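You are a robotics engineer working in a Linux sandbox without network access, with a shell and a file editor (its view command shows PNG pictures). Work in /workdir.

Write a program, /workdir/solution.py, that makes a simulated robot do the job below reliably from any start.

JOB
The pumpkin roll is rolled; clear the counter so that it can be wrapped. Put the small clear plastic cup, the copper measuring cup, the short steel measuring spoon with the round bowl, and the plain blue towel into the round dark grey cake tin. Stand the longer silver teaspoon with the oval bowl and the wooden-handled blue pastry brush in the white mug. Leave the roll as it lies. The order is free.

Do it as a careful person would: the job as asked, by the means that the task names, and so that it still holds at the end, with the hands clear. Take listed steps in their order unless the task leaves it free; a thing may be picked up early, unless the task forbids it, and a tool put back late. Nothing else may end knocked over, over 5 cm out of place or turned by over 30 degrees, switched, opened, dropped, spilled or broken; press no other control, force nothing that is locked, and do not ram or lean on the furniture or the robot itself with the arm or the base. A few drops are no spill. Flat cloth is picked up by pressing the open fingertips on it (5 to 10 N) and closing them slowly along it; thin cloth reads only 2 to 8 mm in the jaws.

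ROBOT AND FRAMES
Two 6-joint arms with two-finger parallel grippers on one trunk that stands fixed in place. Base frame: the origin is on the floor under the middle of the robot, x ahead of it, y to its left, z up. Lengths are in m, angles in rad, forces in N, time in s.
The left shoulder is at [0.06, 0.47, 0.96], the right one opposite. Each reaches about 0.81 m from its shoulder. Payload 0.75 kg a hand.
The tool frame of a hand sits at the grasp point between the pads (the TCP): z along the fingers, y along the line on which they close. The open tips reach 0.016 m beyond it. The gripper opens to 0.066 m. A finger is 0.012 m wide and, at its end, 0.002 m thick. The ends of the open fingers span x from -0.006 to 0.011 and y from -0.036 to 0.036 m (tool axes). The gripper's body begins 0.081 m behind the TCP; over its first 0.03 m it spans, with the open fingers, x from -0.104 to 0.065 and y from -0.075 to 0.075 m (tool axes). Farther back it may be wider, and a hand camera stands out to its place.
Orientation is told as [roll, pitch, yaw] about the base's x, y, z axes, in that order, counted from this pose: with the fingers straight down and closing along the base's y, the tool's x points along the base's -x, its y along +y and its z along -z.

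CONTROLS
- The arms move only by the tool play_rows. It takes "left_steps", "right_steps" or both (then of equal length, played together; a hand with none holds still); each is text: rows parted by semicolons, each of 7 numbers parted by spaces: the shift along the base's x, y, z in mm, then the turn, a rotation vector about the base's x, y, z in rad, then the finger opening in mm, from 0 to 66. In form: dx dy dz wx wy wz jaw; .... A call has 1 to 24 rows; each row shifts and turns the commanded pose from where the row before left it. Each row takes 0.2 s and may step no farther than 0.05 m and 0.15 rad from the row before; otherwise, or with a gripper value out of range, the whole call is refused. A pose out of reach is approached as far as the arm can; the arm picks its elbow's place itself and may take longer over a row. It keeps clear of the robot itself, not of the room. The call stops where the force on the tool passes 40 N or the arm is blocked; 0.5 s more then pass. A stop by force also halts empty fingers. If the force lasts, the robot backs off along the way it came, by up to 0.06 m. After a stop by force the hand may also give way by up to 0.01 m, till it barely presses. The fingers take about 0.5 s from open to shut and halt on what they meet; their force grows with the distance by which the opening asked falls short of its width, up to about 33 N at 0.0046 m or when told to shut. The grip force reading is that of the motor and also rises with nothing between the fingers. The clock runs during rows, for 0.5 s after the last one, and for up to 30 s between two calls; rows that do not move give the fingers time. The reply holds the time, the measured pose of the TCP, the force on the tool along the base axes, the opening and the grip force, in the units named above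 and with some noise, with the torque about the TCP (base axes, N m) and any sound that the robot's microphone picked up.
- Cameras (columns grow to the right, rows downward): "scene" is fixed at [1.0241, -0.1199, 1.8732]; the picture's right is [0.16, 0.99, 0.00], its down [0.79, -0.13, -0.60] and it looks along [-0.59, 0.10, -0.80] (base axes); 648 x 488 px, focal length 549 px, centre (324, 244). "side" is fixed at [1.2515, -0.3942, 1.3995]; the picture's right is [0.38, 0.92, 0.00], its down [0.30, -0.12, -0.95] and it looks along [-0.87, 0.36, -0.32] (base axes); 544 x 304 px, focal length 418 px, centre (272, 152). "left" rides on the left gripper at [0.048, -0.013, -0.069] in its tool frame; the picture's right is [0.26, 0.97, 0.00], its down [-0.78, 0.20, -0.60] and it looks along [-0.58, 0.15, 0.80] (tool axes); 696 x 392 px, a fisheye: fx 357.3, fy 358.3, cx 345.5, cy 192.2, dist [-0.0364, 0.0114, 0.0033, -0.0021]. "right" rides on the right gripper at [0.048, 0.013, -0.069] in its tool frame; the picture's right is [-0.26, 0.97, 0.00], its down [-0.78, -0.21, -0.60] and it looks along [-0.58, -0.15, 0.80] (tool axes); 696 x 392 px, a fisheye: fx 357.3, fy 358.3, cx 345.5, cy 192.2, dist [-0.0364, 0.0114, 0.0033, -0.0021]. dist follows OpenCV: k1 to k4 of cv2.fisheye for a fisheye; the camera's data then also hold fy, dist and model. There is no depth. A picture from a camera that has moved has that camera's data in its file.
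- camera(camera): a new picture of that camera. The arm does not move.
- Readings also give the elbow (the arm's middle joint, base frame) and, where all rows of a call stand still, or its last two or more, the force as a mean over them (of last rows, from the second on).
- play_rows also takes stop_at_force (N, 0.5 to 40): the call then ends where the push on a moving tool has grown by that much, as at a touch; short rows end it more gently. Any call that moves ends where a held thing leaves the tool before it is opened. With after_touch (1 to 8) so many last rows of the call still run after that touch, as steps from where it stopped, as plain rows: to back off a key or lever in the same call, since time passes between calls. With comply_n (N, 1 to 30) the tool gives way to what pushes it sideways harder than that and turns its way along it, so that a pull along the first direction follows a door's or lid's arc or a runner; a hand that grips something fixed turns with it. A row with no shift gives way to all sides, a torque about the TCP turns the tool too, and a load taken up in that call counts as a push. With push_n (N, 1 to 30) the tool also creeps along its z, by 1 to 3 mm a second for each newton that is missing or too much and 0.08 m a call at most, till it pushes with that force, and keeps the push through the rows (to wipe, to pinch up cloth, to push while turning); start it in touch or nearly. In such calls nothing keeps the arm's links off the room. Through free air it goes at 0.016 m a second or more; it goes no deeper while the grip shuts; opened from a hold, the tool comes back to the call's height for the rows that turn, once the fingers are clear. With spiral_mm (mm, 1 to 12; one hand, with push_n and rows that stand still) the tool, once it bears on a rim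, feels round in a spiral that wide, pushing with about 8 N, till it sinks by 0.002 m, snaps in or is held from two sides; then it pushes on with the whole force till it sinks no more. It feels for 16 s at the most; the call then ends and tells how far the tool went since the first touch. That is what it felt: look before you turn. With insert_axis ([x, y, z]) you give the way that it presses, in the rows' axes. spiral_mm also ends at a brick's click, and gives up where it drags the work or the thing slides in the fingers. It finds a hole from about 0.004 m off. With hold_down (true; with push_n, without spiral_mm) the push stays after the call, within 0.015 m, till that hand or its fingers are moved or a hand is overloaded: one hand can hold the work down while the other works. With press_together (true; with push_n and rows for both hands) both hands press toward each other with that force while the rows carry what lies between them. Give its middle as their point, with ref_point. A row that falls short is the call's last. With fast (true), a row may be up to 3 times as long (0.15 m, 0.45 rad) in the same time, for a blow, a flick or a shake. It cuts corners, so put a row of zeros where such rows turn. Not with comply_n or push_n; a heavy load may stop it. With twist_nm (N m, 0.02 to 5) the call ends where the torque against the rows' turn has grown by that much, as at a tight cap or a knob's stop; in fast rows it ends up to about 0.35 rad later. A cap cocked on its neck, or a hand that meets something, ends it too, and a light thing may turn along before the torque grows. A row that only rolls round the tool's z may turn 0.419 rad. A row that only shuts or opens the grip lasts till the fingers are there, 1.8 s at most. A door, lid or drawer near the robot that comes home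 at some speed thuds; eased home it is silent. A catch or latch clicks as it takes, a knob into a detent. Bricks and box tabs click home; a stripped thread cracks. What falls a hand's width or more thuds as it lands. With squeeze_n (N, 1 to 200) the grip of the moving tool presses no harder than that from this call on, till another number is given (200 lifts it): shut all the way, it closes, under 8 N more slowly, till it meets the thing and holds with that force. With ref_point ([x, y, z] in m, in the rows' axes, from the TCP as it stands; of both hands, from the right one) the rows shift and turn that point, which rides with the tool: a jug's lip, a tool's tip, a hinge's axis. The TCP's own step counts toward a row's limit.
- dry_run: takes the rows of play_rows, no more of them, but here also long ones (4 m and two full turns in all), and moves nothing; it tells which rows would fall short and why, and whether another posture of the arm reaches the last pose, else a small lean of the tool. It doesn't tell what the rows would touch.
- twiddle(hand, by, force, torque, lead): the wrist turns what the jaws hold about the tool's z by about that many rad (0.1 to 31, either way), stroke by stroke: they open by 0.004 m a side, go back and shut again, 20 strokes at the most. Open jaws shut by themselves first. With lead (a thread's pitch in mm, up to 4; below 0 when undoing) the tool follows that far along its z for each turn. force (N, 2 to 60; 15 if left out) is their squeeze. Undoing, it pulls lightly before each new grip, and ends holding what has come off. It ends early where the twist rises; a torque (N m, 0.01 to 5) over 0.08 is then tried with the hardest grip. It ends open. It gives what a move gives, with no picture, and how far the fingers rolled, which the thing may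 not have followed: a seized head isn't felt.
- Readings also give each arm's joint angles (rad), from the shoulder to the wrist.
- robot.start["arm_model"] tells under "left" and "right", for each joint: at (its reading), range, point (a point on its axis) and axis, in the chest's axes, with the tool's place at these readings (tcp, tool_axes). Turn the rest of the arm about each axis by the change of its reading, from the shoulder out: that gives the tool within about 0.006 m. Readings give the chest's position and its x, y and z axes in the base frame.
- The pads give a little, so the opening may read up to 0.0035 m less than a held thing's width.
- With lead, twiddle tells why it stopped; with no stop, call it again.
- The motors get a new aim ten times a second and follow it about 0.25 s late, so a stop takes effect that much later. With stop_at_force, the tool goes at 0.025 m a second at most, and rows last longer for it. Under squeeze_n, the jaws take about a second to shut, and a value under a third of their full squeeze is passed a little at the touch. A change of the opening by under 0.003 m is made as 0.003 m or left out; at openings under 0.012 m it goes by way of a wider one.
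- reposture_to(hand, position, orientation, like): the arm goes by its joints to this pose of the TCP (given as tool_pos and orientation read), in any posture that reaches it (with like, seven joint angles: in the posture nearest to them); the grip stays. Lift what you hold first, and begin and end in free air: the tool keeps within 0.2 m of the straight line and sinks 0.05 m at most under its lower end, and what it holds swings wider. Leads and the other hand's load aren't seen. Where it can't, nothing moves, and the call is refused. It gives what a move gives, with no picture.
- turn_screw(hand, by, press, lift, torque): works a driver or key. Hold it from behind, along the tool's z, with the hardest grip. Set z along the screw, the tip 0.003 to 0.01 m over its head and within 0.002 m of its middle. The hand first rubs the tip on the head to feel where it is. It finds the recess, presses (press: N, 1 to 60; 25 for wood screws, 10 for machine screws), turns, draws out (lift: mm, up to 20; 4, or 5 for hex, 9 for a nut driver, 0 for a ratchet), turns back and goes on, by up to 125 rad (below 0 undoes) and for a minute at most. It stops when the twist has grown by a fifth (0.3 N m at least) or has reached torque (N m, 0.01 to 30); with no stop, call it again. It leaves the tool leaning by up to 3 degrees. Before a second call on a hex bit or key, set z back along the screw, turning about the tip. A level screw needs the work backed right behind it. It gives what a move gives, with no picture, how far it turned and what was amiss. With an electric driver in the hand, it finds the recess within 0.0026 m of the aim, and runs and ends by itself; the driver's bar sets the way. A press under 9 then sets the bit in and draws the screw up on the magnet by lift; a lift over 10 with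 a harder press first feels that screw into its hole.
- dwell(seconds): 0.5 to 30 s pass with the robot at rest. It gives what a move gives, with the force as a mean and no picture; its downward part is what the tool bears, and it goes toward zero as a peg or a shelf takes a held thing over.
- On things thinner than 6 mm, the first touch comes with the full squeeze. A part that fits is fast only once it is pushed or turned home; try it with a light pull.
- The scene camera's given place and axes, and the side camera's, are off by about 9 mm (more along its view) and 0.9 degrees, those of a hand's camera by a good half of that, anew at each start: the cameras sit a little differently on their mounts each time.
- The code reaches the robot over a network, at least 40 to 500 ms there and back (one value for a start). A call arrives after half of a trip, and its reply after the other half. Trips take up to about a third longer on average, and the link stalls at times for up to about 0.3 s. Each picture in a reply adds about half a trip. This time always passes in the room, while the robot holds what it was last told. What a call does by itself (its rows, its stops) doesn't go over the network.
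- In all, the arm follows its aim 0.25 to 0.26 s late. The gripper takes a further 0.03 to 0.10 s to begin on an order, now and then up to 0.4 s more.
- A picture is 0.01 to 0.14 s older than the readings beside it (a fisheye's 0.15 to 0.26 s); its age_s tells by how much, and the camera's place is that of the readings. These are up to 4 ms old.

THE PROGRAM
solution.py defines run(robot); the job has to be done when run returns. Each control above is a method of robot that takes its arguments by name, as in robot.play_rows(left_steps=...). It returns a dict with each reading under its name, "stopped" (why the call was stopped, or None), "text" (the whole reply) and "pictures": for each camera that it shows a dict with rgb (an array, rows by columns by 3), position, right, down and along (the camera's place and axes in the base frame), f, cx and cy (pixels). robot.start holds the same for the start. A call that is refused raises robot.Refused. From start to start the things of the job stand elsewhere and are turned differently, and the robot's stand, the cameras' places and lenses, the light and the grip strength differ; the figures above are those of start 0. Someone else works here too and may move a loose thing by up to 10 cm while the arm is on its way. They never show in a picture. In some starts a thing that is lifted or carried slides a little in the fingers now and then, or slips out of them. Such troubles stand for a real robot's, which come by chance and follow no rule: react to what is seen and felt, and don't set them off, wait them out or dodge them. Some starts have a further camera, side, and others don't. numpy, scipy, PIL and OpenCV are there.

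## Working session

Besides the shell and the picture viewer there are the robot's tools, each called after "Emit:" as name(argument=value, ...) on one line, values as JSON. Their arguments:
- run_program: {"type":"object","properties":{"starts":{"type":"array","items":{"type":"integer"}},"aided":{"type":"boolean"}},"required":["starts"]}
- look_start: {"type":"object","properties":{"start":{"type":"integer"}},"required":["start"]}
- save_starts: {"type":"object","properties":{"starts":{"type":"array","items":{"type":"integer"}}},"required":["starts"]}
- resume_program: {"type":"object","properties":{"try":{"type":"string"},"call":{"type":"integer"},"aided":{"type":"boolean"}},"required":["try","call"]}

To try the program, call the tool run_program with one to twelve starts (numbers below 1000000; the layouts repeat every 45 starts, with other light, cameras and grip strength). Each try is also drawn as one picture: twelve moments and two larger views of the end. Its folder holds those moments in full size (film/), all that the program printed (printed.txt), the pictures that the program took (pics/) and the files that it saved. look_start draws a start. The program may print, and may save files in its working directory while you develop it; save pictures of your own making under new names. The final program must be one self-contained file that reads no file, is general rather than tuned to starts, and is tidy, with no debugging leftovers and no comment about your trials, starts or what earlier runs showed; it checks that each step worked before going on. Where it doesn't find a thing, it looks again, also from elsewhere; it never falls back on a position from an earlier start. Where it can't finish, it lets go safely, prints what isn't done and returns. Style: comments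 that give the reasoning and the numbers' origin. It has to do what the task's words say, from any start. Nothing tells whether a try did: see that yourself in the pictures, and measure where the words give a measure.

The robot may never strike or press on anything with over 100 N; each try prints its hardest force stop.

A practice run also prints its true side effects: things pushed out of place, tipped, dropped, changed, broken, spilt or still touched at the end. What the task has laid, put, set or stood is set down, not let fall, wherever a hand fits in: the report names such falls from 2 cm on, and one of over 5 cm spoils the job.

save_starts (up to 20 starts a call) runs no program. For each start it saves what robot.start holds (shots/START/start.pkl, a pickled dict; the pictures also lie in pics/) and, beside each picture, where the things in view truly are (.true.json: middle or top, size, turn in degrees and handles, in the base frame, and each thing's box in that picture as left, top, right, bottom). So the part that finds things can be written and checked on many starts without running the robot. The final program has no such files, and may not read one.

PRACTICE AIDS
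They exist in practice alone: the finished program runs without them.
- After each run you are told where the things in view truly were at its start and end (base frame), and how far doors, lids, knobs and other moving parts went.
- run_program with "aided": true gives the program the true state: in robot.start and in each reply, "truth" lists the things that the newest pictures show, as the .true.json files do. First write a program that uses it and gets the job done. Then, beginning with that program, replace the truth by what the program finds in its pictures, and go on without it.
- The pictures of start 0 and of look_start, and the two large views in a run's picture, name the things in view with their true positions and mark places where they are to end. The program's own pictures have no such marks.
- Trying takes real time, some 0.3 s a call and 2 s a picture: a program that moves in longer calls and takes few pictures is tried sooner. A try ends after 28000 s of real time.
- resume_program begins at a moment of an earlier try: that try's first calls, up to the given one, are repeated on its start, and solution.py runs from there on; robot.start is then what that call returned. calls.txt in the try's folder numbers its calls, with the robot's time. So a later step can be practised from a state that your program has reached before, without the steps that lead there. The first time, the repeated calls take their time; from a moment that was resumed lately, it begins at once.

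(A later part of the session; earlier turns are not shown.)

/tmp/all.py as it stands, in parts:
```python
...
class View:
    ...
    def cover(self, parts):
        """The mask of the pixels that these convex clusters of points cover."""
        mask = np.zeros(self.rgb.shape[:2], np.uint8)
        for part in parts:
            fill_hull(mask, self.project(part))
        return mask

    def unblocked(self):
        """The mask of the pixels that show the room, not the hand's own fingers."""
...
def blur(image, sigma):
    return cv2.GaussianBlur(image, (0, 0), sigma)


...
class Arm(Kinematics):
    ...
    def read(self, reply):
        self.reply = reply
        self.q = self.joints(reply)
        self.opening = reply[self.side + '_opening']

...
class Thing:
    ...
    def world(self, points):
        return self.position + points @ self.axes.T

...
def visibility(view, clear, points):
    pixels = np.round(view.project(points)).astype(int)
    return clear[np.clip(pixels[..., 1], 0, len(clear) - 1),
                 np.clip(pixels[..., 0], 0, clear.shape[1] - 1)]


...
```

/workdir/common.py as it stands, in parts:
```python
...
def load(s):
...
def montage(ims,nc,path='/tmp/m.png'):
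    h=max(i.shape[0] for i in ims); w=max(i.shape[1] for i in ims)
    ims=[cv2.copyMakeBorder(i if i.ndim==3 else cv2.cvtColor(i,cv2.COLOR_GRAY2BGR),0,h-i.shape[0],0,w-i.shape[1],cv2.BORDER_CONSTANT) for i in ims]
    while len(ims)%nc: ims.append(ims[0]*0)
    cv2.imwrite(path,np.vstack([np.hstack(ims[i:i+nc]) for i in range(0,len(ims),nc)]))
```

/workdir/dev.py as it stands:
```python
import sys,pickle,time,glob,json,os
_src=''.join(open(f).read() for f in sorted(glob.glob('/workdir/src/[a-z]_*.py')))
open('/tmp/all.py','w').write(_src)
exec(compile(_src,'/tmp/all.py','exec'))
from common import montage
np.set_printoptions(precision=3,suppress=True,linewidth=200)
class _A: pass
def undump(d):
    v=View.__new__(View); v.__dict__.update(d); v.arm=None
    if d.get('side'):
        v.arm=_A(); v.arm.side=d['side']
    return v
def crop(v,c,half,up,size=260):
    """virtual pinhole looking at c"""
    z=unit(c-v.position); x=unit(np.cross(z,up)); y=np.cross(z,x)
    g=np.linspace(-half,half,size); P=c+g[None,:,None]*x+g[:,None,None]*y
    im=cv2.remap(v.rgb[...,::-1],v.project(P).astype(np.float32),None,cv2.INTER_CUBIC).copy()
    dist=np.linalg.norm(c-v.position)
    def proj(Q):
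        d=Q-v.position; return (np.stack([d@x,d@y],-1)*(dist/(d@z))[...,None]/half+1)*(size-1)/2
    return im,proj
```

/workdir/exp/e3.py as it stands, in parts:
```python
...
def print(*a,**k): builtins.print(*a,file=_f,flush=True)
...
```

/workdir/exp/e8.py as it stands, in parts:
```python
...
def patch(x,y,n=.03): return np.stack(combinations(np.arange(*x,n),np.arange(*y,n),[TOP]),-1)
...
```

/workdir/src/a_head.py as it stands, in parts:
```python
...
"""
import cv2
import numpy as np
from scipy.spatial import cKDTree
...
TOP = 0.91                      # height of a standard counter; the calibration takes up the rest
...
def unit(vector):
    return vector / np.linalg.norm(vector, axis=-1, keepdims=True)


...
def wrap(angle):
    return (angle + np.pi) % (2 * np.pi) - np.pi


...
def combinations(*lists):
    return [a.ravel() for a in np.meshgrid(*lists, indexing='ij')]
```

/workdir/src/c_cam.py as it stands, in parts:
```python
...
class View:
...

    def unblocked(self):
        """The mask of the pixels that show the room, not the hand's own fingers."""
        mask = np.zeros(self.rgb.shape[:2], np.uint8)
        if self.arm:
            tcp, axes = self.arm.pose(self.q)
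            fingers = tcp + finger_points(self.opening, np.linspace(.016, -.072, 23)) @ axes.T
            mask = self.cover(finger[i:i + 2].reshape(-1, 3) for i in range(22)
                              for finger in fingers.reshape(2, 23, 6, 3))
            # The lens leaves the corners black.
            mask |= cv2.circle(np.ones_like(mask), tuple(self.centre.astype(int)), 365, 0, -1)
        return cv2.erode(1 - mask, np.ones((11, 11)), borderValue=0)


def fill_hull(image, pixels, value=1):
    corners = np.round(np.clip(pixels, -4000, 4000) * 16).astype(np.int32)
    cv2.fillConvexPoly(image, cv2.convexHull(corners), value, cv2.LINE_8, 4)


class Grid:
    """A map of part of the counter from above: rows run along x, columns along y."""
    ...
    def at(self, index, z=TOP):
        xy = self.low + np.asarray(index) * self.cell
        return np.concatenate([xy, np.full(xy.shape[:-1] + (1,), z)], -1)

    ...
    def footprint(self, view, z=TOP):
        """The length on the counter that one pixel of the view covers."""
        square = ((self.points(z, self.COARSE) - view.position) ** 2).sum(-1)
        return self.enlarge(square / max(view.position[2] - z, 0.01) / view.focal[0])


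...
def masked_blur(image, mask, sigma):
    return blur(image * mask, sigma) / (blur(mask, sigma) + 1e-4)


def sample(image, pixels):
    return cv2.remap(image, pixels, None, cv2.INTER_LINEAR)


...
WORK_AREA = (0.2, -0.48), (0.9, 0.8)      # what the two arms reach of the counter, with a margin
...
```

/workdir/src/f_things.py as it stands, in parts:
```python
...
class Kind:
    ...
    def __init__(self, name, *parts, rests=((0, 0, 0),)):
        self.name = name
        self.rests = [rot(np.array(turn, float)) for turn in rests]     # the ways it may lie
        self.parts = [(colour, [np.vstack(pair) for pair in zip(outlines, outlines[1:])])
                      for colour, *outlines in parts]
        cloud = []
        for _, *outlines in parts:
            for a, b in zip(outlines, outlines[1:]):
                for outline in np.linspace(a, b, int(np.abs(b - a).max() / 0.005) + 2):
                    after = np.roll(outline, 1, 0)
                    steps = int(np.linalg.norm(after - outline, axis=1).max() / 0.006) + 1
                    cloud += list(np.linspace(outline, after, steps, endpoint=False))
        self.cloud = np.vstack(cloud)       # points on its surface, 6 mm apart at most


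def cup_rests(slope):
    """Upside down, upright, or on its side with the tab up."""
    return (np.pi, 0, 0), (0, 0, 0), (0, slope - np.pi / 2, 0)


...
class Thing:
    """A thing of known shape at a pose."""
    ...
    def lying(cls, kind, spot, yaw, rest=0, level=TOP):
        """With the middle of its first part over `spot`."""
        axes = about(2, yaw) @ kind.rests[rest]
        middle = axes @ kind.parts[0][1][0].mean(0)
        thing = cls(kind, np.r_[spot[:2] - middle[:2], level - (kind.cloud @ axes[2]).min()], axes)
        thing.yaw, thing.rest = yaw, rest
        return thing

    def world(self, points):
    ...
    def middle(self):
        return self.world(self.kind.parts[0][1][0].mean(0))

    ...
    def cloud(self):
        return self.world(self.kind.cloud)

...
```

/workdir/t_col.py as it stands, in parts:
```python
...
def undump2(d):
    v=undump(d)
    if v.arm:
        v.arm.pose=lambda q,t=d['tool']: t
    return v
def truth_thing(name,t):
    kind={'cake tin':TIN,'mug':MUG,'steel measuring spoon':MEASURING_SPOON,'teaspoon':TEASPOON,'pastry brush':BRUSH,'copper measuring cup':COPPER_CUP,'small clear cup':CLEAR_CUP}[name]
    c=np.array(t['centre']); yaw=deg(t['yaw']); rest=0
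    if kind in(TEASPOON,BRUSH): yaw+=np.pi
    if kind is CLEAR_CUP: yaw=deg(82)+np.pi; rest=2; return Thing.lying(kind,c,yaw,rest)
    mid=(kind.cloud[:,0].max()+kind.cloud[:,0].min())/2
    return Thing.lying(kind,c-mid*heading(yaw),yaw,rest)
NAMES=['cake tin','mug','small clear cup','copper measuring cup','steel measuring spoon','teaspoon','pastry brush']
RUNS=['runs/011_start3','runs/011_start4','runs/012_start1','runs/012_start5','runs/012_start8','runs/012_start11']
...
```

View /tmp/m.png

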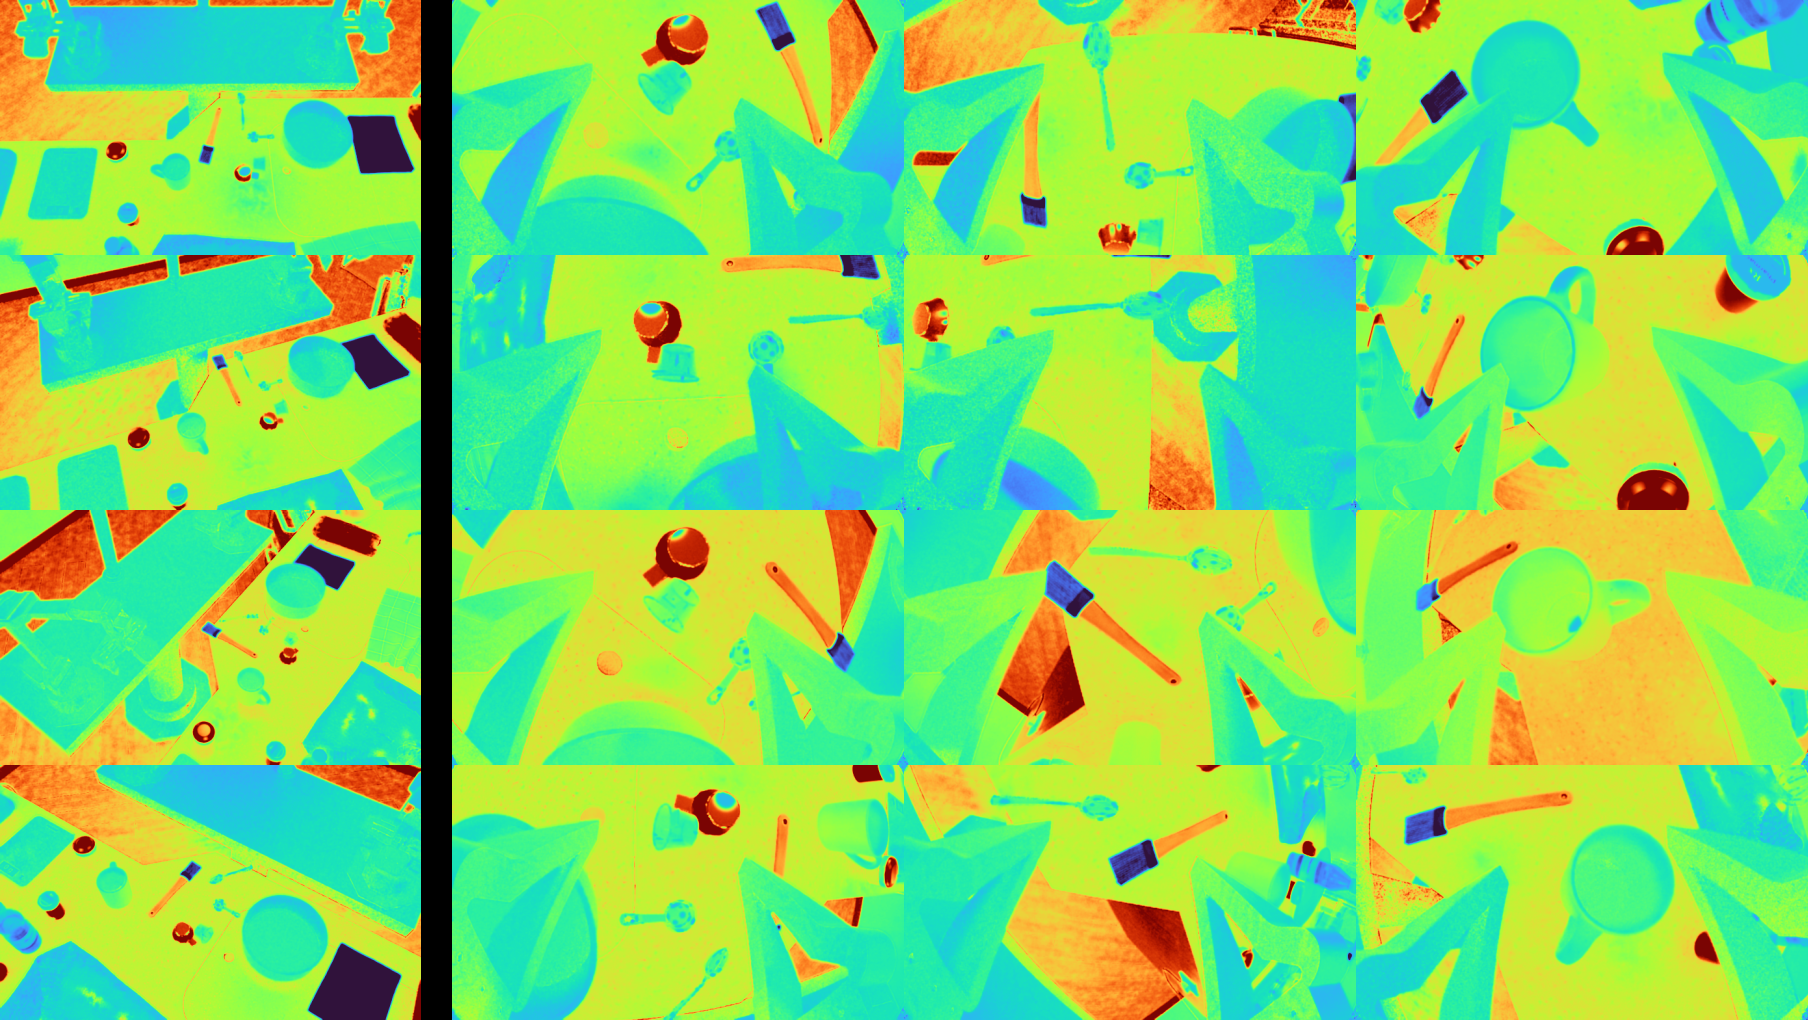

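```bash
cd /workdir && cat > t_stat.py <<'E'
from t_col import *
def feats(v):
    rgb=blur(v.rgb.astype(np.float32),.7)+4
    w=np.log(rgb[...,0]/rgb[...,2]); l=np.log(rgb.mean(-1)); g=np.log(rgb[...,1])-np.log(rgb[...,0]*rgb[...,2])/2
    free=v.unblocked()>0
    bright=free&(l>np.percentile(l[free],90)-.5)
    w0=np.median(w[bright]); m=bright&(np.abs(w-w0)<.1); 
    return w-np.median(w[m]),l-np.median(l[m]),g-np.median(g[m]),free,np.median(w[m]),m.mean()
S={}
for r in RUNS:
    D=pickle.load(open(r+'/data.pkl','rb'))
    for d in [dict(D['scene2'],truth=D['truth2'])]+D['close']:
        v=undump2(d); w,l,g,free,w0,share=feats(v)
        S.setdefault('w0',[]).append((w0,share))
        for n in NAMES:
            th=truth_thing(n,d['truth'][n])
            for i,(col,hulls) in enumerate(th.kind.parts):
                if np.linalg.norm(th.middle-v.position)>.4 and v.arm: continue
                m=cv2.erode(v.cover([th.world(h) for h in hulls]),np.ones((3,3)))>0
                if (m&free).sum()<20 or (m&free).sum()<.8*m.sum(): continue
                m&=free
                S.setdefault((n,i,bool(v.arm)),[]).append([np.percentile(x[m],(15,50,85)) for x in (w,l,g)])
print(np.percentile(S.pop('w0'),(0,10,50,90,100),axis=0).T)
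for k in sorted(S):
    a=np.array(S[k]); np.set_printoptions(precision=2)
    print(k,len(a),'w',np.median(a[:,0],0),np.percentile(a[:,0,1],(0,100)),'l',np.median(a[:,1],0),np.percentile(a[:,1,1],(0,100)),'g',np.median(a[:,2,1]).round(2))
E
python t_stat.py
```

```text
[[-0.623  0.338  0.43   0.53   0.635]
 [ 0.006  0.156  0.259  0.357  0.402]]
('cake tin', 0, False) 6 w [-0.33 -0.29 -0.21] [-0.3 -0.1] l [-1.11 -0.77 -0.57] [-0.93 -0.56] g -0.05
('cake tin', 0, True) 19 w [-0.34 -0.29 -0.21] [-0.4   0.65] l [-1.05 -0.79 -0.52] [-1.23 -0.42] g -0.05
('copper measuring cup', 0, False) 6 w [0.18 0.53 0.82] [0.11 0.73] l [-0.47 -0.19  0.08] [-0.49  0.1 ] g -0.02
('copper measuring cup', 0, True) 27 w [0.2  0.52 0.8 ] [0.24 0.75] l [-0.58 -0.37 -0.1 ] [-0.56 -0.17] g -0.03
('copper measuring cup', 1, False) 6 w [0.31 0.48 0.57] [-0.4   0.72] l [-0.27 -0.14  0.02] [-0.54  0.41] g -0.02
('copper measuring cup', 1, True) 28 w [-0.14  0.2   0.53] [-0.24  0.64] l [-0.45 -0.3  -0.13] [-0.53  0.15] g -0.05
('mug', 0, False) 6 w [-0.26 -0.21 -0.09] [-0.24 -0.02] l [-0.51 -0.14  0.09] [-0.2   0.16] g -0.02
('mug', 0, True) 19 w [-0.29 -0.24 -0.12] [-0.27 -0.11] l [-0.48 -0.14  0.07] [-0.29  0.  ] g -0.03
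('mug', 1, False) 6 w [-0.28 -0.22 -0.15] [-0.3  -0.09] l [-0.24 -0.05  0.29] [-0.19  0.16] g -0.03
('mug', 1, True) 19 w [-0.32 -0.26 -0.16] [-0.31 -0.02] l [-0.13  0.02  0.19] [-0.17  0.26] g -0.03
('pastry brush', 0, False) 6 w [-0.8  -0.73 -0.47] [-0.8  -0.55] l [-0.54 -0.46 -0.32] [-0.5  -0.25] g -0.14
('pastry brush', 0, True) 33 w [-0.87 -0.77 -0.64] [-0.81 -0.7 ] l [-0.58 -0.46 -0.29] [-0.7  -0.26] g -0.14
('pastry brush', 1, False) 6 w [0.19 0.27 0.3 ] [0.24 0.42] l [-0.2  -0.07  0.01] [-0.13  0.11] g 0.02
('pastry brush', 1, True) 28 w [0.12 0.26 0.3 ] [0.21 0.28] l [-0.3  -0.09 -0.01] [-0.21  0.07] g 0.02
('small clear cup', 0, False) 6 w [-0.25 -0.19 -0.13] [-0.25 -0.02] l [-0.05  0.06  0.12] [-0.07  0.17] g -0.03
('small clear cup', 0, True) 28 w [-0.26 -0.22 -0.11] [-0.29 -0.16] l [-0.17 -0.04  0.03] [-0.13  0.11] g -0.04
('small clear cup', 1, True) 27 w [-0.21 -0.19 -0.14] [-0.33 -0.  ] l [-0.09 -0.02  0.06] [-0.18  0.14] g -0.03
('steel measuring spoon', 0, False) 6 w [-0.32 -0.23 -0.15] [-0.29 -0.08] l [-0.45 -0.23  0.07] [-0.33 -0.02] g -0.03
('steel measuring spoon', 0, True) 26 w [-0.33 -0.23 -0.15] [-0.28 -0.17] l [-0.6  -0.3   0.03] [-0.41 -0.18] g -0.03
('steel measuring spoon', 1, False) 6 w [-0.16 -0.11 -0.06] [-0.23 -0.03] l [-0.36 -0.14 -0.01] [-0.52  0.23] g -0.02
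('steel measuring spoon', 1, True) 30 w [-0.27 -0.19 -0.08] [-0.35 -0.06] l [-0.55 -0.22 -0.06] [-0.74  0.18] g -0.03
('teaspoon', 0, False) 6 w [-0.27 -0.2  -0.05] [-0.25 -0.03] l [-0.52 -0.31 -0.09] [-0.51 -0.17] g -0.03
('teaspoon', 0, True) 29 w [-0.29 -0.22 -0.1 ] [-0.26 -0.14] l [-0.63 -0.36 -0.12] [-0.52 -0.15] g -0.03
('teaspoon', 1, False) 6 w [-0.09 -0.03  0.01] [-0.2   0.02] l [-0.31 -0.14 -0.02] [-0.38  0.17] g -0.01
('teaspoon', 1, True) 26 w [-0.22 -0.15 -0.01] [-0.27  0.01] l [-0.37 -0.23 -0.08] [-0.45 -0.01] g -0.02
```

```bash
cd /workdir && cat > src/g_see.py <<'E'


# ---------------------------------------------------------------- finding things

def ramp(value, zero, one):
    return np.clip((value - zero) / (one - zero), 0, 1)


def colours(view):
    """For each colour a picture of how well each pixel has it, from 0 to 1.

    Warmth (log of red over blue) and light (log of brightness) are taken relative to the counter
    nearby, which cancels exposure, colour cast and glare.
    """
    rgb = blur(view.rgb.astype(np.float32), 0.7) + 4
    both = np.dstack([np.log(rgb[..., 0] / rgb[..., 2]), np.log(rgb.mean(-1))])
    seen = sample(both * view.clear[..., None], Grid(*WORK_AREA, 0.004).pixels(view)).reshape(-1, 2)
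    beige = np.vstack([seen[np.abs(seen[:, 0] - 0.5) < 0.3], (0.43, 5.0)])
    counter = np.median(beige[beige[:, 1] > np.percentile(beige[:, 1], 90) - 0.4], 0)
    small = cv2.resize(both - counter.astype(np.float32), None, fx=.25, fy=.25)
    local = np.zeros_like(small)
    for _ in range(3):
        alike = (np.abs(small - local) < (0.07, 0.3)).all(-1).astype(np.float32)
        local = blur(small * alike[..., None], 4) / (blur(alike, 4)[..., None] + 0.03)
    warmth, light = cv2.split(both - counter.astype(np.float32) - cv2.resize(local, rgb.shape[1::-1]))
    # Measured warmth and light: clear cup -0.22, 0; mug -0.24, -0.15; steel -0.22, -0.3;
    # tin -0.29, -0.8; blue under -0.55; wood 0.27, -0.1; copper 0.5, -0.35; floor 0.35, -1.
    blue = ramp(warmth, -0.42, -0.6)
    pale = ramp(warmth, -0.04, -0.2) * (1 - blue)
    return {'blue': blue, 'pale': pale,
            'grey': pale * ramp(light, -0.45, -0.2),
            'white': pale * ramp(light, -0.9, -0.5),
            'steel': pale * ramp(blur(light, 2), -0.85, -0.55),
            'dark': ramp(warmth, 0.1, -0.05) * (1 - blue) * ramp(light, -0.2, -0.55),
            'wood': ramp(warmth, 0.07, 0.22) * ramp(light, -0.6, -0.35),
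            'copper': ramp(warmth, 0.15, 0.42) * ramp(light, -1.1, -0.75),
            'bare': ramp(np.abs(warmth), 0.16, 0.08) * ramp(blur(light, 2), -0.8, -0.5)}


class Patch:
    """A view redrawn as a plain camera would see it that looks straight at `centre`.

    Each colour is less its mean within `soft`, so that its sum over a silhouette is the contrast
    along the silhouette's edge.
    """

    def __init__(self, view, centre, half, cell, soft, kind, others):
        self.eye, self.soft = view.position, soft / cell
        distance, along = np.linalg.norm(centre - self.eye), unit(centre - self.eye)
        right = unit(np.cross(view.axes[:, 1], along))
        self.axes = np.array([right, np.cross(along, right), along]).T
        self.focal, self.middle = distance / cell, int(half / cell)
        steps = np.arange(-self.middle, self.middle + 1) * cell
        pixels = view.project(centre + steps[:, None] * right + steps[:, None, None] * self.axes[:, 1])
        pixels = pixels.astype(np.float32)
        self.clear = sample(view.clear, pixels)
        for hull in (hull for thing in others for hull in thing.hulls):
            if ((hull - self.eye) @ along).min() > 0.01:
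                fill_hull(self.clear, self.project(hull), 0)
        self.clear = cv2.erode(self.clear, np.ones((3, 3))).astype(np.float32)
        self.contrast = {}
        for colour in kind.colours:
            image = sample(view.colours[colour], pixels)
            self.contrast[colour] = (image - masked_blur(image, self.clear, self.soft)) * self.clear
        # A pixel that covers 1.5 mm of the thing counts half as much as a fine one.
        self.weight = 1 / (1 + (distance / view.focal[0] / 0.0015) ** 2)

    def project(self, points):
        p = (points - self.eye) @ self.axes
        return p[..., :2] / p[..., 2:] * self.focal + self.middle

    def match(self, thing, shifts):
        """The contrast along the thing's edge for each shift, and what it would be at best in
        the part that can be seen and in all of it."""
        moves = self.project(thing.middle + shifts) - self.project(thing.middle)
        pad, found, best = int(np.abs(moves).max()) + 2, 0, np.zeros(2)
        for colour, hulls in thing.kind.colours.items():
            outlines = [self.project(thing.world(hull)) for hull in hulls]
            corners = np.clip(np.vstack(outlines), pad, 2 * self.middle - pad - 1).astype(int)
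            (left, top), (right, bottom) = corners.min(0), corners.max(0) + 2
            shape = np.zeros((bottom - top, right - left), np.float32)
            for outline in outlines:
                fill_hull(shape, outline - (left, top))
            sums = cv2.matchTemplate(self.contrast[colour][top - pad:bottom + pad, left - pad:right + pad],
                                     shape, cv2.TM_CCORR)
            found += sample(sums, (moves + pad).astype(np.float32)[None])[0]
            edge = shape * (1 - cv2.GaussianBlur(shape, (0, 0), self.soft, borderType=cv2.BORDER_CONSTANT))
            best += (edge * self.clear[top:bottom, left:right]).sum(), edge.sum()
        return self.weight * found, self.weight * best


def fit(poses, shifts, views, others, cell):
    """Of these poses of a thing, each with each shift, the one that the views bear out best.

    Its `score` is 1 for a perfect edge; `seen` is how many whole, sharp views' worth tell of it.
    """
    kind, centre = poses[0].kind, poses[0].middle
    half = 1.3 * kind.radius + np.abs(shifts).max() + 0.015
    patches = [Patch(view, centre, half, cell, 0.004, kind, others) for view in views]
    best = None
    for pose in poses:
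        found, (visible, whole) = (sum(terms) for terms in zip(*(p.match(pose, shifts) for p in patches)))
        whole /= sum(patch.weight for patch in patches)
        score = found / (visible + 0.05 * whole)
        if best is None or score.max() > best.score:
            best = pose.shifted(shifts[score.argmax()])
            best.score, best.seen = score.max(), visible / whole
    return best


def plane(first, second, reach, step):
    """Shifts along two directions."""
    steps = np.arange(-reach, reach + step / 2, step)
    return np.stack(combinations(steps, steps), -1) @ np.array([first, second])


def showing(views, spot, count=4):
    """The views that show this spot best."""
    around = spot + plane(*np.eye(3)[:2], 0.02, 0.01)
    worth = [visibility(view, view.clear, around).mean() * unit(view.position - spot)[2]
             / (1 + (np.linalg.norm(view.position - spot) / view.focal[0] / 0.0015) ** 2)
             for view in views]
    return [views[i] for i in np.argsort(worth)[::-1][:count] if worth[i] > 0.02]


def refit(thing, views, others):
    """A lying thing's pose from a guess that is good to a few millimetres; None if out of sight."""
    views = showing(views, thing.cloud.mean(0))
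    if not views:
        return None
    turns = np.arange(-5, 6) * 0.002 / thing.kind.radius * thing.kind.handled
    poses = [Thing.lying(thing.kind, thing.middle, thing.yaw + turn, thing.rest, thing.level)
             for turn in np.unique(turns)]
    return fit(poses, plane(*np.eye(3)[:2], 0.006, 0.0005), views, others, 0.001)


def colour_map(colour, views, others, grid, height):
    """How well the views agree on this colour at this height, and their weight, as maps."""
    total = weights = 0
    for view in views:
        clear = view.clear & (1 - view.cover(hull for thing in others for hull in thing.hulls))
        pixels = grid.pixels(view, height)
        weight = sample(clear, pixels) / (1 + (grid.footprint(view, height) / 0.0015) ** 2)
        total, weights = total + weight * sample(view.colours[colour], pixels), weights + weight
    return (total / (weights + 1e-3)).astype(np.float32), weights


def search(kind, views, others, level=TOP, near=None, most=4):
    """The likeliest places of a thing on the counter, or within reach of `near`."""
    grid = Grid(*(WORK_AREA if near is None else (near - 0.14, near + 0.14)), 0.002)
    colour, (head, *_) = kind.parts[0]
    size = np.ptp(head, axis=0)
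    image, weights = colour_map(colour, views, others, grid, level + size[2] / 2)
    # Blobs as large as the thing's bowl or head.
    sigma, mask = size[:2].mean() / 3 / grid.cell, (weights > 0.05).astype(np.float32)
    blobs = (blur(image * mask, sigma) - masked_blur(image, mask, 2 * sigma) * blur(mask, sigma))
    peaks = np.argwhere((blobs == cv2.dilate(blobs, np.ones((11, 11)))) & (blobs > 0.04))
    yaws = np.arange(0, 2 * np.pi if kind.handled else 0.01, min(0.014 / kind.radius, 0.3))
    found = []
    for spot in grid.at(sorted(peaks, key=lambda peak: -blobs[tuple(peak)])[:most]).reshape(-1, 3):
        poses = [Thing.lying(kind, spot, yaw, rest, level)
                 for rest in range(len(kind.rests)) for yaw in yaws]
        shown = showing(views, poses[0].middle)
        if shown:
            rough = fit(poses, plane(*np.eye(3)[:2], 0.004 + size[0] / 4, 0.002), shown, others, 0.002)
            found.append(refit(rough, views, others) or rough)
    return sorted(found, key=lambda thing: -thing.score)
E
python - <<'E'
import re
p='/workdir/src/f_things.py'; s=open(p).read()
s=s.replace("""        self.cloud = np.vstack(cloud)       # points on its surface, 6 mm apart at most
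""","""        self.cloud = np.vstack(cloud)       # points on its surface, 6 mm apart at most
        self.middle = self.parts[0][1][0].mean(0)
        self.radius = np.linalg.norm(self.cloud - self.middle, axis=1).max()
        self.handled = len(parts) > 1
        self.colours = {colour: [hull for same, hulls in self.parts if same == colour for hull in hulls]
                        for colour, _ in self.parts if colour}
""")
s=s.replace("""        middle = axes @ kind.parts[0][1][0].mean(0)
""","""        middle = axes @ kind.middle
""")
s=s.replace("thing.yaw, thing.rest = yaw, rest\n        return thing\n","""thing.yaw, thing.rest, thing.level = yaw, rest, level
        return thing

    def shifted(self, shift):
        thing = copy.copy(self)
        thing.position = self.position + shift
        return thing
""")
s=s.replace("self.world(self.kind.parts[0][1][0].mean(0))","self.world(self.kind.middle)")
open(p,'w').write(s)
p='/workdir/src/a_head.py'; s=open(p).read()
s=s.replace("import cv2\n","import copy\nfrom functools import cached_property\n\nimport cv2\n")
open(p,'w').write(s)
p='/workdir/src/c_cam.py'; s=open(p).read()
s=s.replace("    def unblocked(self):\n","""    @cached_property
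    def colours(self):
        return colours(self)

    @cached_property
    def clear(self):
        return self.unblocked()

    def unblocked(self):
""")
open(p,'w').write(s)
E
cat > t_find.py <<'E'
from t_col import *
def draw(th,views,half=None,size=200):
    ims=[]
    for v in views:
        c=th.cloud.mean(0); h=half or np.linalg.norm(th.cloud-c,axis=1).max()*1.25
        im,proj=crop(v,c,h,-v.axes[:,1],size)
        for hull in th.hulls: cv2.polylines(im,[cv2.convexHull(np.round(proj(hull)*16).astype(np.int32))],True,(0,255,0),1,cv2.LINE_AA,4)
        ims.append(im)
    return ims
def err(th,n,t):
    g=truth_thing(n,t); return np.round((th.middle-g.middle)[:2]*1000,1), round(np.degrees(wrap(th.yaw-g.yaw))), th.rest
if __name__=='__main__':
  for r in sys.argv[1:] or RUNS:
    D=pickle.load(open(r+'/data.pkl','rb')); V=[undump2(d) for d in [D['scene2']]+D['survey']]
    t0=time.time(); [v.colours for v in V]; print(r,'colours',round(time.time()-t0,1))
    others=[]
    for n in NAMES:
        kind=truth_thing(n,D['truth2'][n]).kind; t0=time.time()
        F=search(kind,V,others[:2])
        print('  %-22s'%n,'%.1fs'%(time.time()-t0),' | '.join('%.2f (%.1f) %s'%(f.score,f.seen,'%s %s %s'%err(f,n,D['truth2'][n]) if i==0 else np.round(f.middle[:2],2)) for i,f in enumerate(F)))
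        others.append(F[0])
E
python t_find.py
```

```text
runs/011_start3 colours 0.5
  cake tin               0.3s 0.49 (2.1) [5.5 1. ] -90 0 | 0.09 (0.5) [ 0.22 -0.09] | 0.08 (1.4) [ 0.84 -0.1 ] | 0.06 (0.1) [ 0.62 -0.5 ]
  mug                    0.7s 0.42 (2.7) [5.3 1.6] 0 0 | 0.12 (2.0) [ 0.73 -0.24] | 0.09 (0.8) [0.77 0.33] | 0.09 (1.5) [ 0.88 -0.01]
  small clear cup        0.5s 0.48 (2.5) [3.5 3.5] 4 2 | 0.22 (1.6) [ 0.79 -0.07] | 0.21 (2.0) [0.8 0.1] | 0.14 (1.0) [0.32 0.47]
  copper measuring cup   0.6s 0.49 (2.6) [4.4 1.8] -1 0 | 0.29 (0.2) [0.29 0.58] | 0.19 (2.2) [ 0.7  -0.25] | 0.18 (1.3) [0.6  0.72]
  steel measuring spoon  0.4s 0.53 (2.5) [3.5 2. ] 0 0 | 0.28 (1.9) [0.8  0.13] | 0.16 (2.4) [0.55 0.13] | 0.10 (0.8) [0.32 0.47]
  teaspoon               0.8s 0.30 (1.5) [111.6  45.1] 19 0 | 0.22 (2.0) [0.8  0.12] | 0.15 (1.6) [0.55 0.12] | 0.09 (0.7) [0.33 0.48]
  pastry brush           2.2s 0.43 (1.8) [4.5 2. ] 0 0 | 0.22 (0.9) [0.39 0.46] | 0.19 (1.9) [0.54 0.57] | 0.16 (1.7) [0.55 0.46]
runs/011_start4 colours 0.4
  cake tin               0.3s 0.55 (2.0) [ 1.5 -3.5] -90 0 | 0.11 (1.5) [ 0.83 -0.03] | 0.09 (0.7) [ 0.61 -0.42] | 0.05 (0.4) [ 0.16 -0.12]
  mug                    0.7s 0.26 (1.1) [ 250.3 -115.4] 142 0 | 0.18 (1.5) [ 0.81 -0.21] | 0.09 (0.4) [0.75 0.82] | 0.09 (1.4) [0.88 0.04]
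  small clear cup        0.5s 0.46 (2.8) [-0.5 -0.5] 1 2 | 0.22 (1.9) [0.8  0.14] | 0.19 (1.8) [ 0.79 -0.  ] | 0.12 (0.5) [0.76 0.79]
  copper measuring cup   0.6s 0.41 (2.6) [-0.1 -2.2] -69 0 | 0.34 (0.1) [0.37 0.7 ] | 0.24 (2.8) [ 0.52 -0.26] | 0.21 (2.8) [ 0.69 -0.2 ]
  steel measuring spoon  0.4s 0.53 (2.6) [-0.5 -1.5] 0 0 | 0.22 (1.1) [ 0.67 -0.41] | 0.17 (2.6) [0.54 0.17] | 0.10 (0.5) [0.76 0.8 ]
  teaspoon               0.8s 0.33 (1.6) [147.   23.5] 89 0 | 0.23 (0.9) [ 0.68 -0.41] | 0.14 (1.9) [0.54 0.17] | 0.05 (0.9) [0.75 0.78]
  pastry brush           1.9s 0.51 (2.3) [-3.9 -3.3] -1 0 | 0.17 (1.4) [0.55 0.5 ] | 0.16 (1.7) [0.55 0.61] | 0.12 (0.4) [0.39 0.6 ]
runs/012_start1 colours 0.4
  cake tin               0.3s 0.37 (1.5) [-1.5  2.5] -90 0 | 0.20 (0.2) [ 0.67 -0.47] | 0.11 (1.2) [ 0.87 -0.07] | 0.08 (0.7) [ 0.25 -0.12]
  mug                    0.7s 0.17 (1.4) [268.4 -80.6] 42 0 | 0.16 (2.8) [ 0.61 -0.16] | 0.09 (0.9) [0.69 0.63] | 0.08 (1.0) [ 0.89 -0.34]
  small clear cup        0.6s 0.51 (3.0) [-1.5  8. ] 1 2 | 0.26 (2.1) [ 0.85 -0.08] | 0.23 (1.9) [0.85 0.1 ] | 0.19 (1.5) [ 0.82 -0.2 ]
  copper measuring cup   0.6s 0.52 (2.8) [-0.1  5.8] -1 0 | 0.20 (2.1) [ 0.75 -0.24] | 0.18 (0.3) [0.42 0.67] | 0.17 (2.1) [ 0.56 -0.3 ]
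  steel measuring spoon  0.4s 0.66 (2.8) [0.  5.5] 0 0 | 0.34 (2.7) [0.35 0.08] | 0.27 (0.3) [ 0.74 -0.45] | 0.16 (2.9) [0.59 0.13]
  teaspoon               0.8s 0.60 (2.7) [-0.   5.5] 0 0 | 0.35 (1.9) [0.5  0.11] | 0.24 (1.6) [0.85 0.14] | 0.10 (2.8) [0.59 0.13]
  pastry brush           1.6s 0.58 (3.1) [2.5 4.5] 1 0 | 0.15 (0.2) [0.44 0.56] | 0.11 (0.3) [0.59 0.58] | 0.09 (0.3) [0.6  0.46]
runs/012_start5 colours 0.4
  cake tin               0.3s 0.47 (1.7) [-0.5  0.5] -90 0 | 0.14 (1.4) [ 0.84 -0.12] | 0.06 (0.9) [ 0.19 -0.29] | 0.06 (0.4) [0.19 0.68]
  mug                    0.7s 0.15 (1.9) [281.8 176.5] 26 0 | 0.11 (1.5) [0.78 0.28] | 0.08 (2.0) [ 0.58 -0.19] | 0.07 (0.9) [0.76 0.4 ]
  small clear cup        0.5s 0.38 (2.9) [-0.5  4.5] 1 2 | 0.22 (1.6) [0.8  0.08] | 0.17 (2.0) [ 0.79 -0.12] | 0.11 (0.4) [0.38 0.8 ]
  copper measuring cup   0.6s 0.60 (3.1) [0.9 2.3] -1 0 | 0.28 (0.9) [ 0.52 -0.36] | 0.28 (1.6) [ 0.71 -0.3 ] | 0.16 (0.3) [0.36 0.63]
  steel measuring spoon  0.4s 0.62 (2.5) [0.  1.5] -2 0 | 0.28 (3.0) [0.39 0.09] | 0.17 (2.5) [0.55 0.08] | 0.15 (0.4) [0.37 0.8 ]
  teaspoon               0.6s 0.35 (1.8) [ 64.  -28.3] -131 0 | 0.17 (0.4) [0.37 0.79] | 0.16 (1.6) [0.55 0.08] | 0.13 (0.7) [ 0.79 -0.41]
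  pastry brush           1.4s 0.58 (2.7) [ 3.  -0.5] 1 0 | 0.16 (0.2) [0.39 0.5 ] | 0.09 (0.4) [0.55 0.52] | 0.07 (0.4) [0.55 0.41]
runs/012_start8 colours 0.4
  cake tin               0.3s 0.44 (1.3) [-1. -7.] -90 0 | 0.13 (0.3) [ 0.6  -0.42] | 0.06 (0.8) [ 0.23 -0.07] | 0.02 (0.9) [ 0.18 -0.3 ]
  mug                    0.7s 0.56 (3.1) [-3.8 -8. ] -2 0 | 0.10 (1.2) [ 0.88 -0.02] | 0.07 (1.6) [0.77 0.29] | 0.06 (0.8) [ 0.4 -0.5]
  small clear cup        0.5s 0.55 (2.5) [-3.  -3.5] 1 2 | 0.45 (0.2) [ 0.68 -0.46] | 0.25 (2.1) [0.79 0.11] | 0.22 (2.3) [ 0.8  -0.09]
  copper measuring cup   0.7s 0.45 (2.7) [-1.6 -5.7] 1 0 | 0.18 (2.2) [ 0.49 -0.33] | 0.18 (1.6) [ 0.9  -0.27] | 0.18 (2.1) [ 0.7  -0.26]
  steel measuring spoon  0.4s 0.61 (2.8) [-2.  -4.5] -2 0 | 0.36 (2.8) [0.38 0.05] | 0.33 (0.2) [ 0.67 -0.46] | 0.22 (2.3) [0.54 0.12]
  teaspoon               0.7s 0.57 (2.2) [-2.  -3.7] 0 0 | 0.36 (0.2) [ 0.67 -0.46] | 0.35 (1.9) [0.45 0.1 ] | 0.14 (2.4) [0.54 0.12]
  pastry brush           1.3s 0.58 (2.7) [-0.7 -4.8] -1 0 | 0.23 (0.2) [0.39 0.46] | 0.21 (0.3) [0.39 0.56] | 0.15 (0.3) [0.55 0.45]
runs/012_start11 colours 0.4
  cake tin               0.3s 0.40 (0.9) [ 3. -2.] -90 0 | 0.14 (0.4) [0.22 0.41] | 0.12 (1.2) [ 0.89 -0.  ] | 0.11 (0.4) [ 0.61 -0.42]
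  mug                    0.5s 0.55 (2.9) [ 2.  -0.8] -1 0 | 0.15 (0.4) [0.82 0.45] | 0.12 (1.0) [ 0.91 -0.39] | 0.11 (0.5) [0.68 0.62]
  small clear cup        0.6s 0.57 (2.9) [0.5 1.5] 1 2 | 0.26 (1.7) [0.85 0.17] | 0.25 (1.7) [ 0.84 -0.03] | 0.17 (0.9) [ 0.72 -0.4 ]
  copper measuring cup   0.7s 0.52 (2.8) [ 1.9 -0.2] -1 0 | 0.24 (0.6) [0.64 0.76] | 0.24 (2.6) [ 0.57 -0.25] | 0.20 (0.2) [0.42 0.71]
  steel measuring spoon  0.5s 0.54 (2.8) [ 2. -1.] 0 0 | 0.31 (2.8) [0.36 0.14] | 0.24 (0.8) [ 0.74 -0.38] | 0.19 (2.7) [0.6  0.16]
  teaspoon               0.9s 0.51 (2.8) [4.  0.1] 0 0 | 0.29 (2.1) [0.51 0.16] | 0.22 (1.6) [0.85 0.18] | 0.13 (2.7) [0.6  0.18]
  pastry brush           1.5s 0.41 (2.5) [-1.1 -0.4] 1 0 | 0.15 (0.3) [0.6  0.51] | 0.15 (0.2) [0.45 0.61] | 0.11 (0.3) [0.59 0.62]
```

```bash
cd /workdir && cat > t_dbg.py <<'E'
from t_find import *
def show(r,n,views='survey',col=None):
    D=pickle.load(open(r+'/data.pkl','rb'))
    V=[undump2(d) for d in [D['scene2']]+(D['survey'] if views=='survey' else [d for d in D['close'] if d['name']==views])]
    th=truth_thing(n,D['truth2'][n]); print(r,n,D['truth'][n]['centre'],D['truth2'][n]['centre'])
    S=showing(V,th.cloud.mean(0)); f=refit(th,V,[]); print('  refit',f.score,f.seen,err(f,n,D['truth2'][n]))
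    ims=draw(f,S)
    for v in S:
        c=f.cloud.mean(0); h=np.linalg.norm(f.cloud-c,axis=1).max()*1.25
        w=copy.copy(v); w.rgb=np.dstack([np.uint8(255*v.colours[col or th.kind.parts[0][0]])]*2+[v.clear*np.uint8(255*v.colours[col or th.kind.parts[0][0]])])
        ims.append(crop(w,c,h,-v.axes[:,1],200)[0])
    return ims+[ims[0]*0]*(8-len(ims))
if __name__=='__main__':
    ims=[]
    for r,n in [(1,'mug'),(2,'mug'),(3,'mug'),(0,'teaspoon'),(1,'teaspoon'),(3,'teaspoon')]: ims+=show(RUNS[r],n)
    montage(ims,8)
E
python t_dbg.py
```

```text
runs/011_start4 mug [0.578, -0.095, 0.957] [0.578, -0.095, 0.957]
  refit 0.48740065491309054 2.6913589856000804 (array([ 0. , -3.5]), 0, 0)
runs/012_start1 mug [0.612, -0.159, 0.957] [0.612, -0.159, 0.957]
  refit 0.5005140194044329 2.7756641014197174 (array([4., 6.]), 0, 0)
runs/012_start5 mug [0.555, -0.172, 0.957] [0.555, -0.172, 0.957]
  refit 0.33843557319372486 2.084279546808034 (array([3.5, 2. ]), 0, 0)
runs/011_start3 teaspoon [0.359, 0.113, 0.917] [0.359, 0.113, 0.917]
  refit 0.46249957888156096 1.8814210076315594 (array([3.5, 0.5]), 0, 0)
runs/011_start4 teaspoon [0.35, 0.13, 0.917] [0.35, 0.13, 0.917]
  refit 0.4193283441918623 1.7457808672038524 (array([0., 0.]), -1, 0)
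runs/012_start5 teaspoon [0.353, 0.056, 0.917] [0.353, 0.056, 0.917]
  refit 0.47433144270500527 2.453492645383447 (array([0., 1.]), 0, 0)
```

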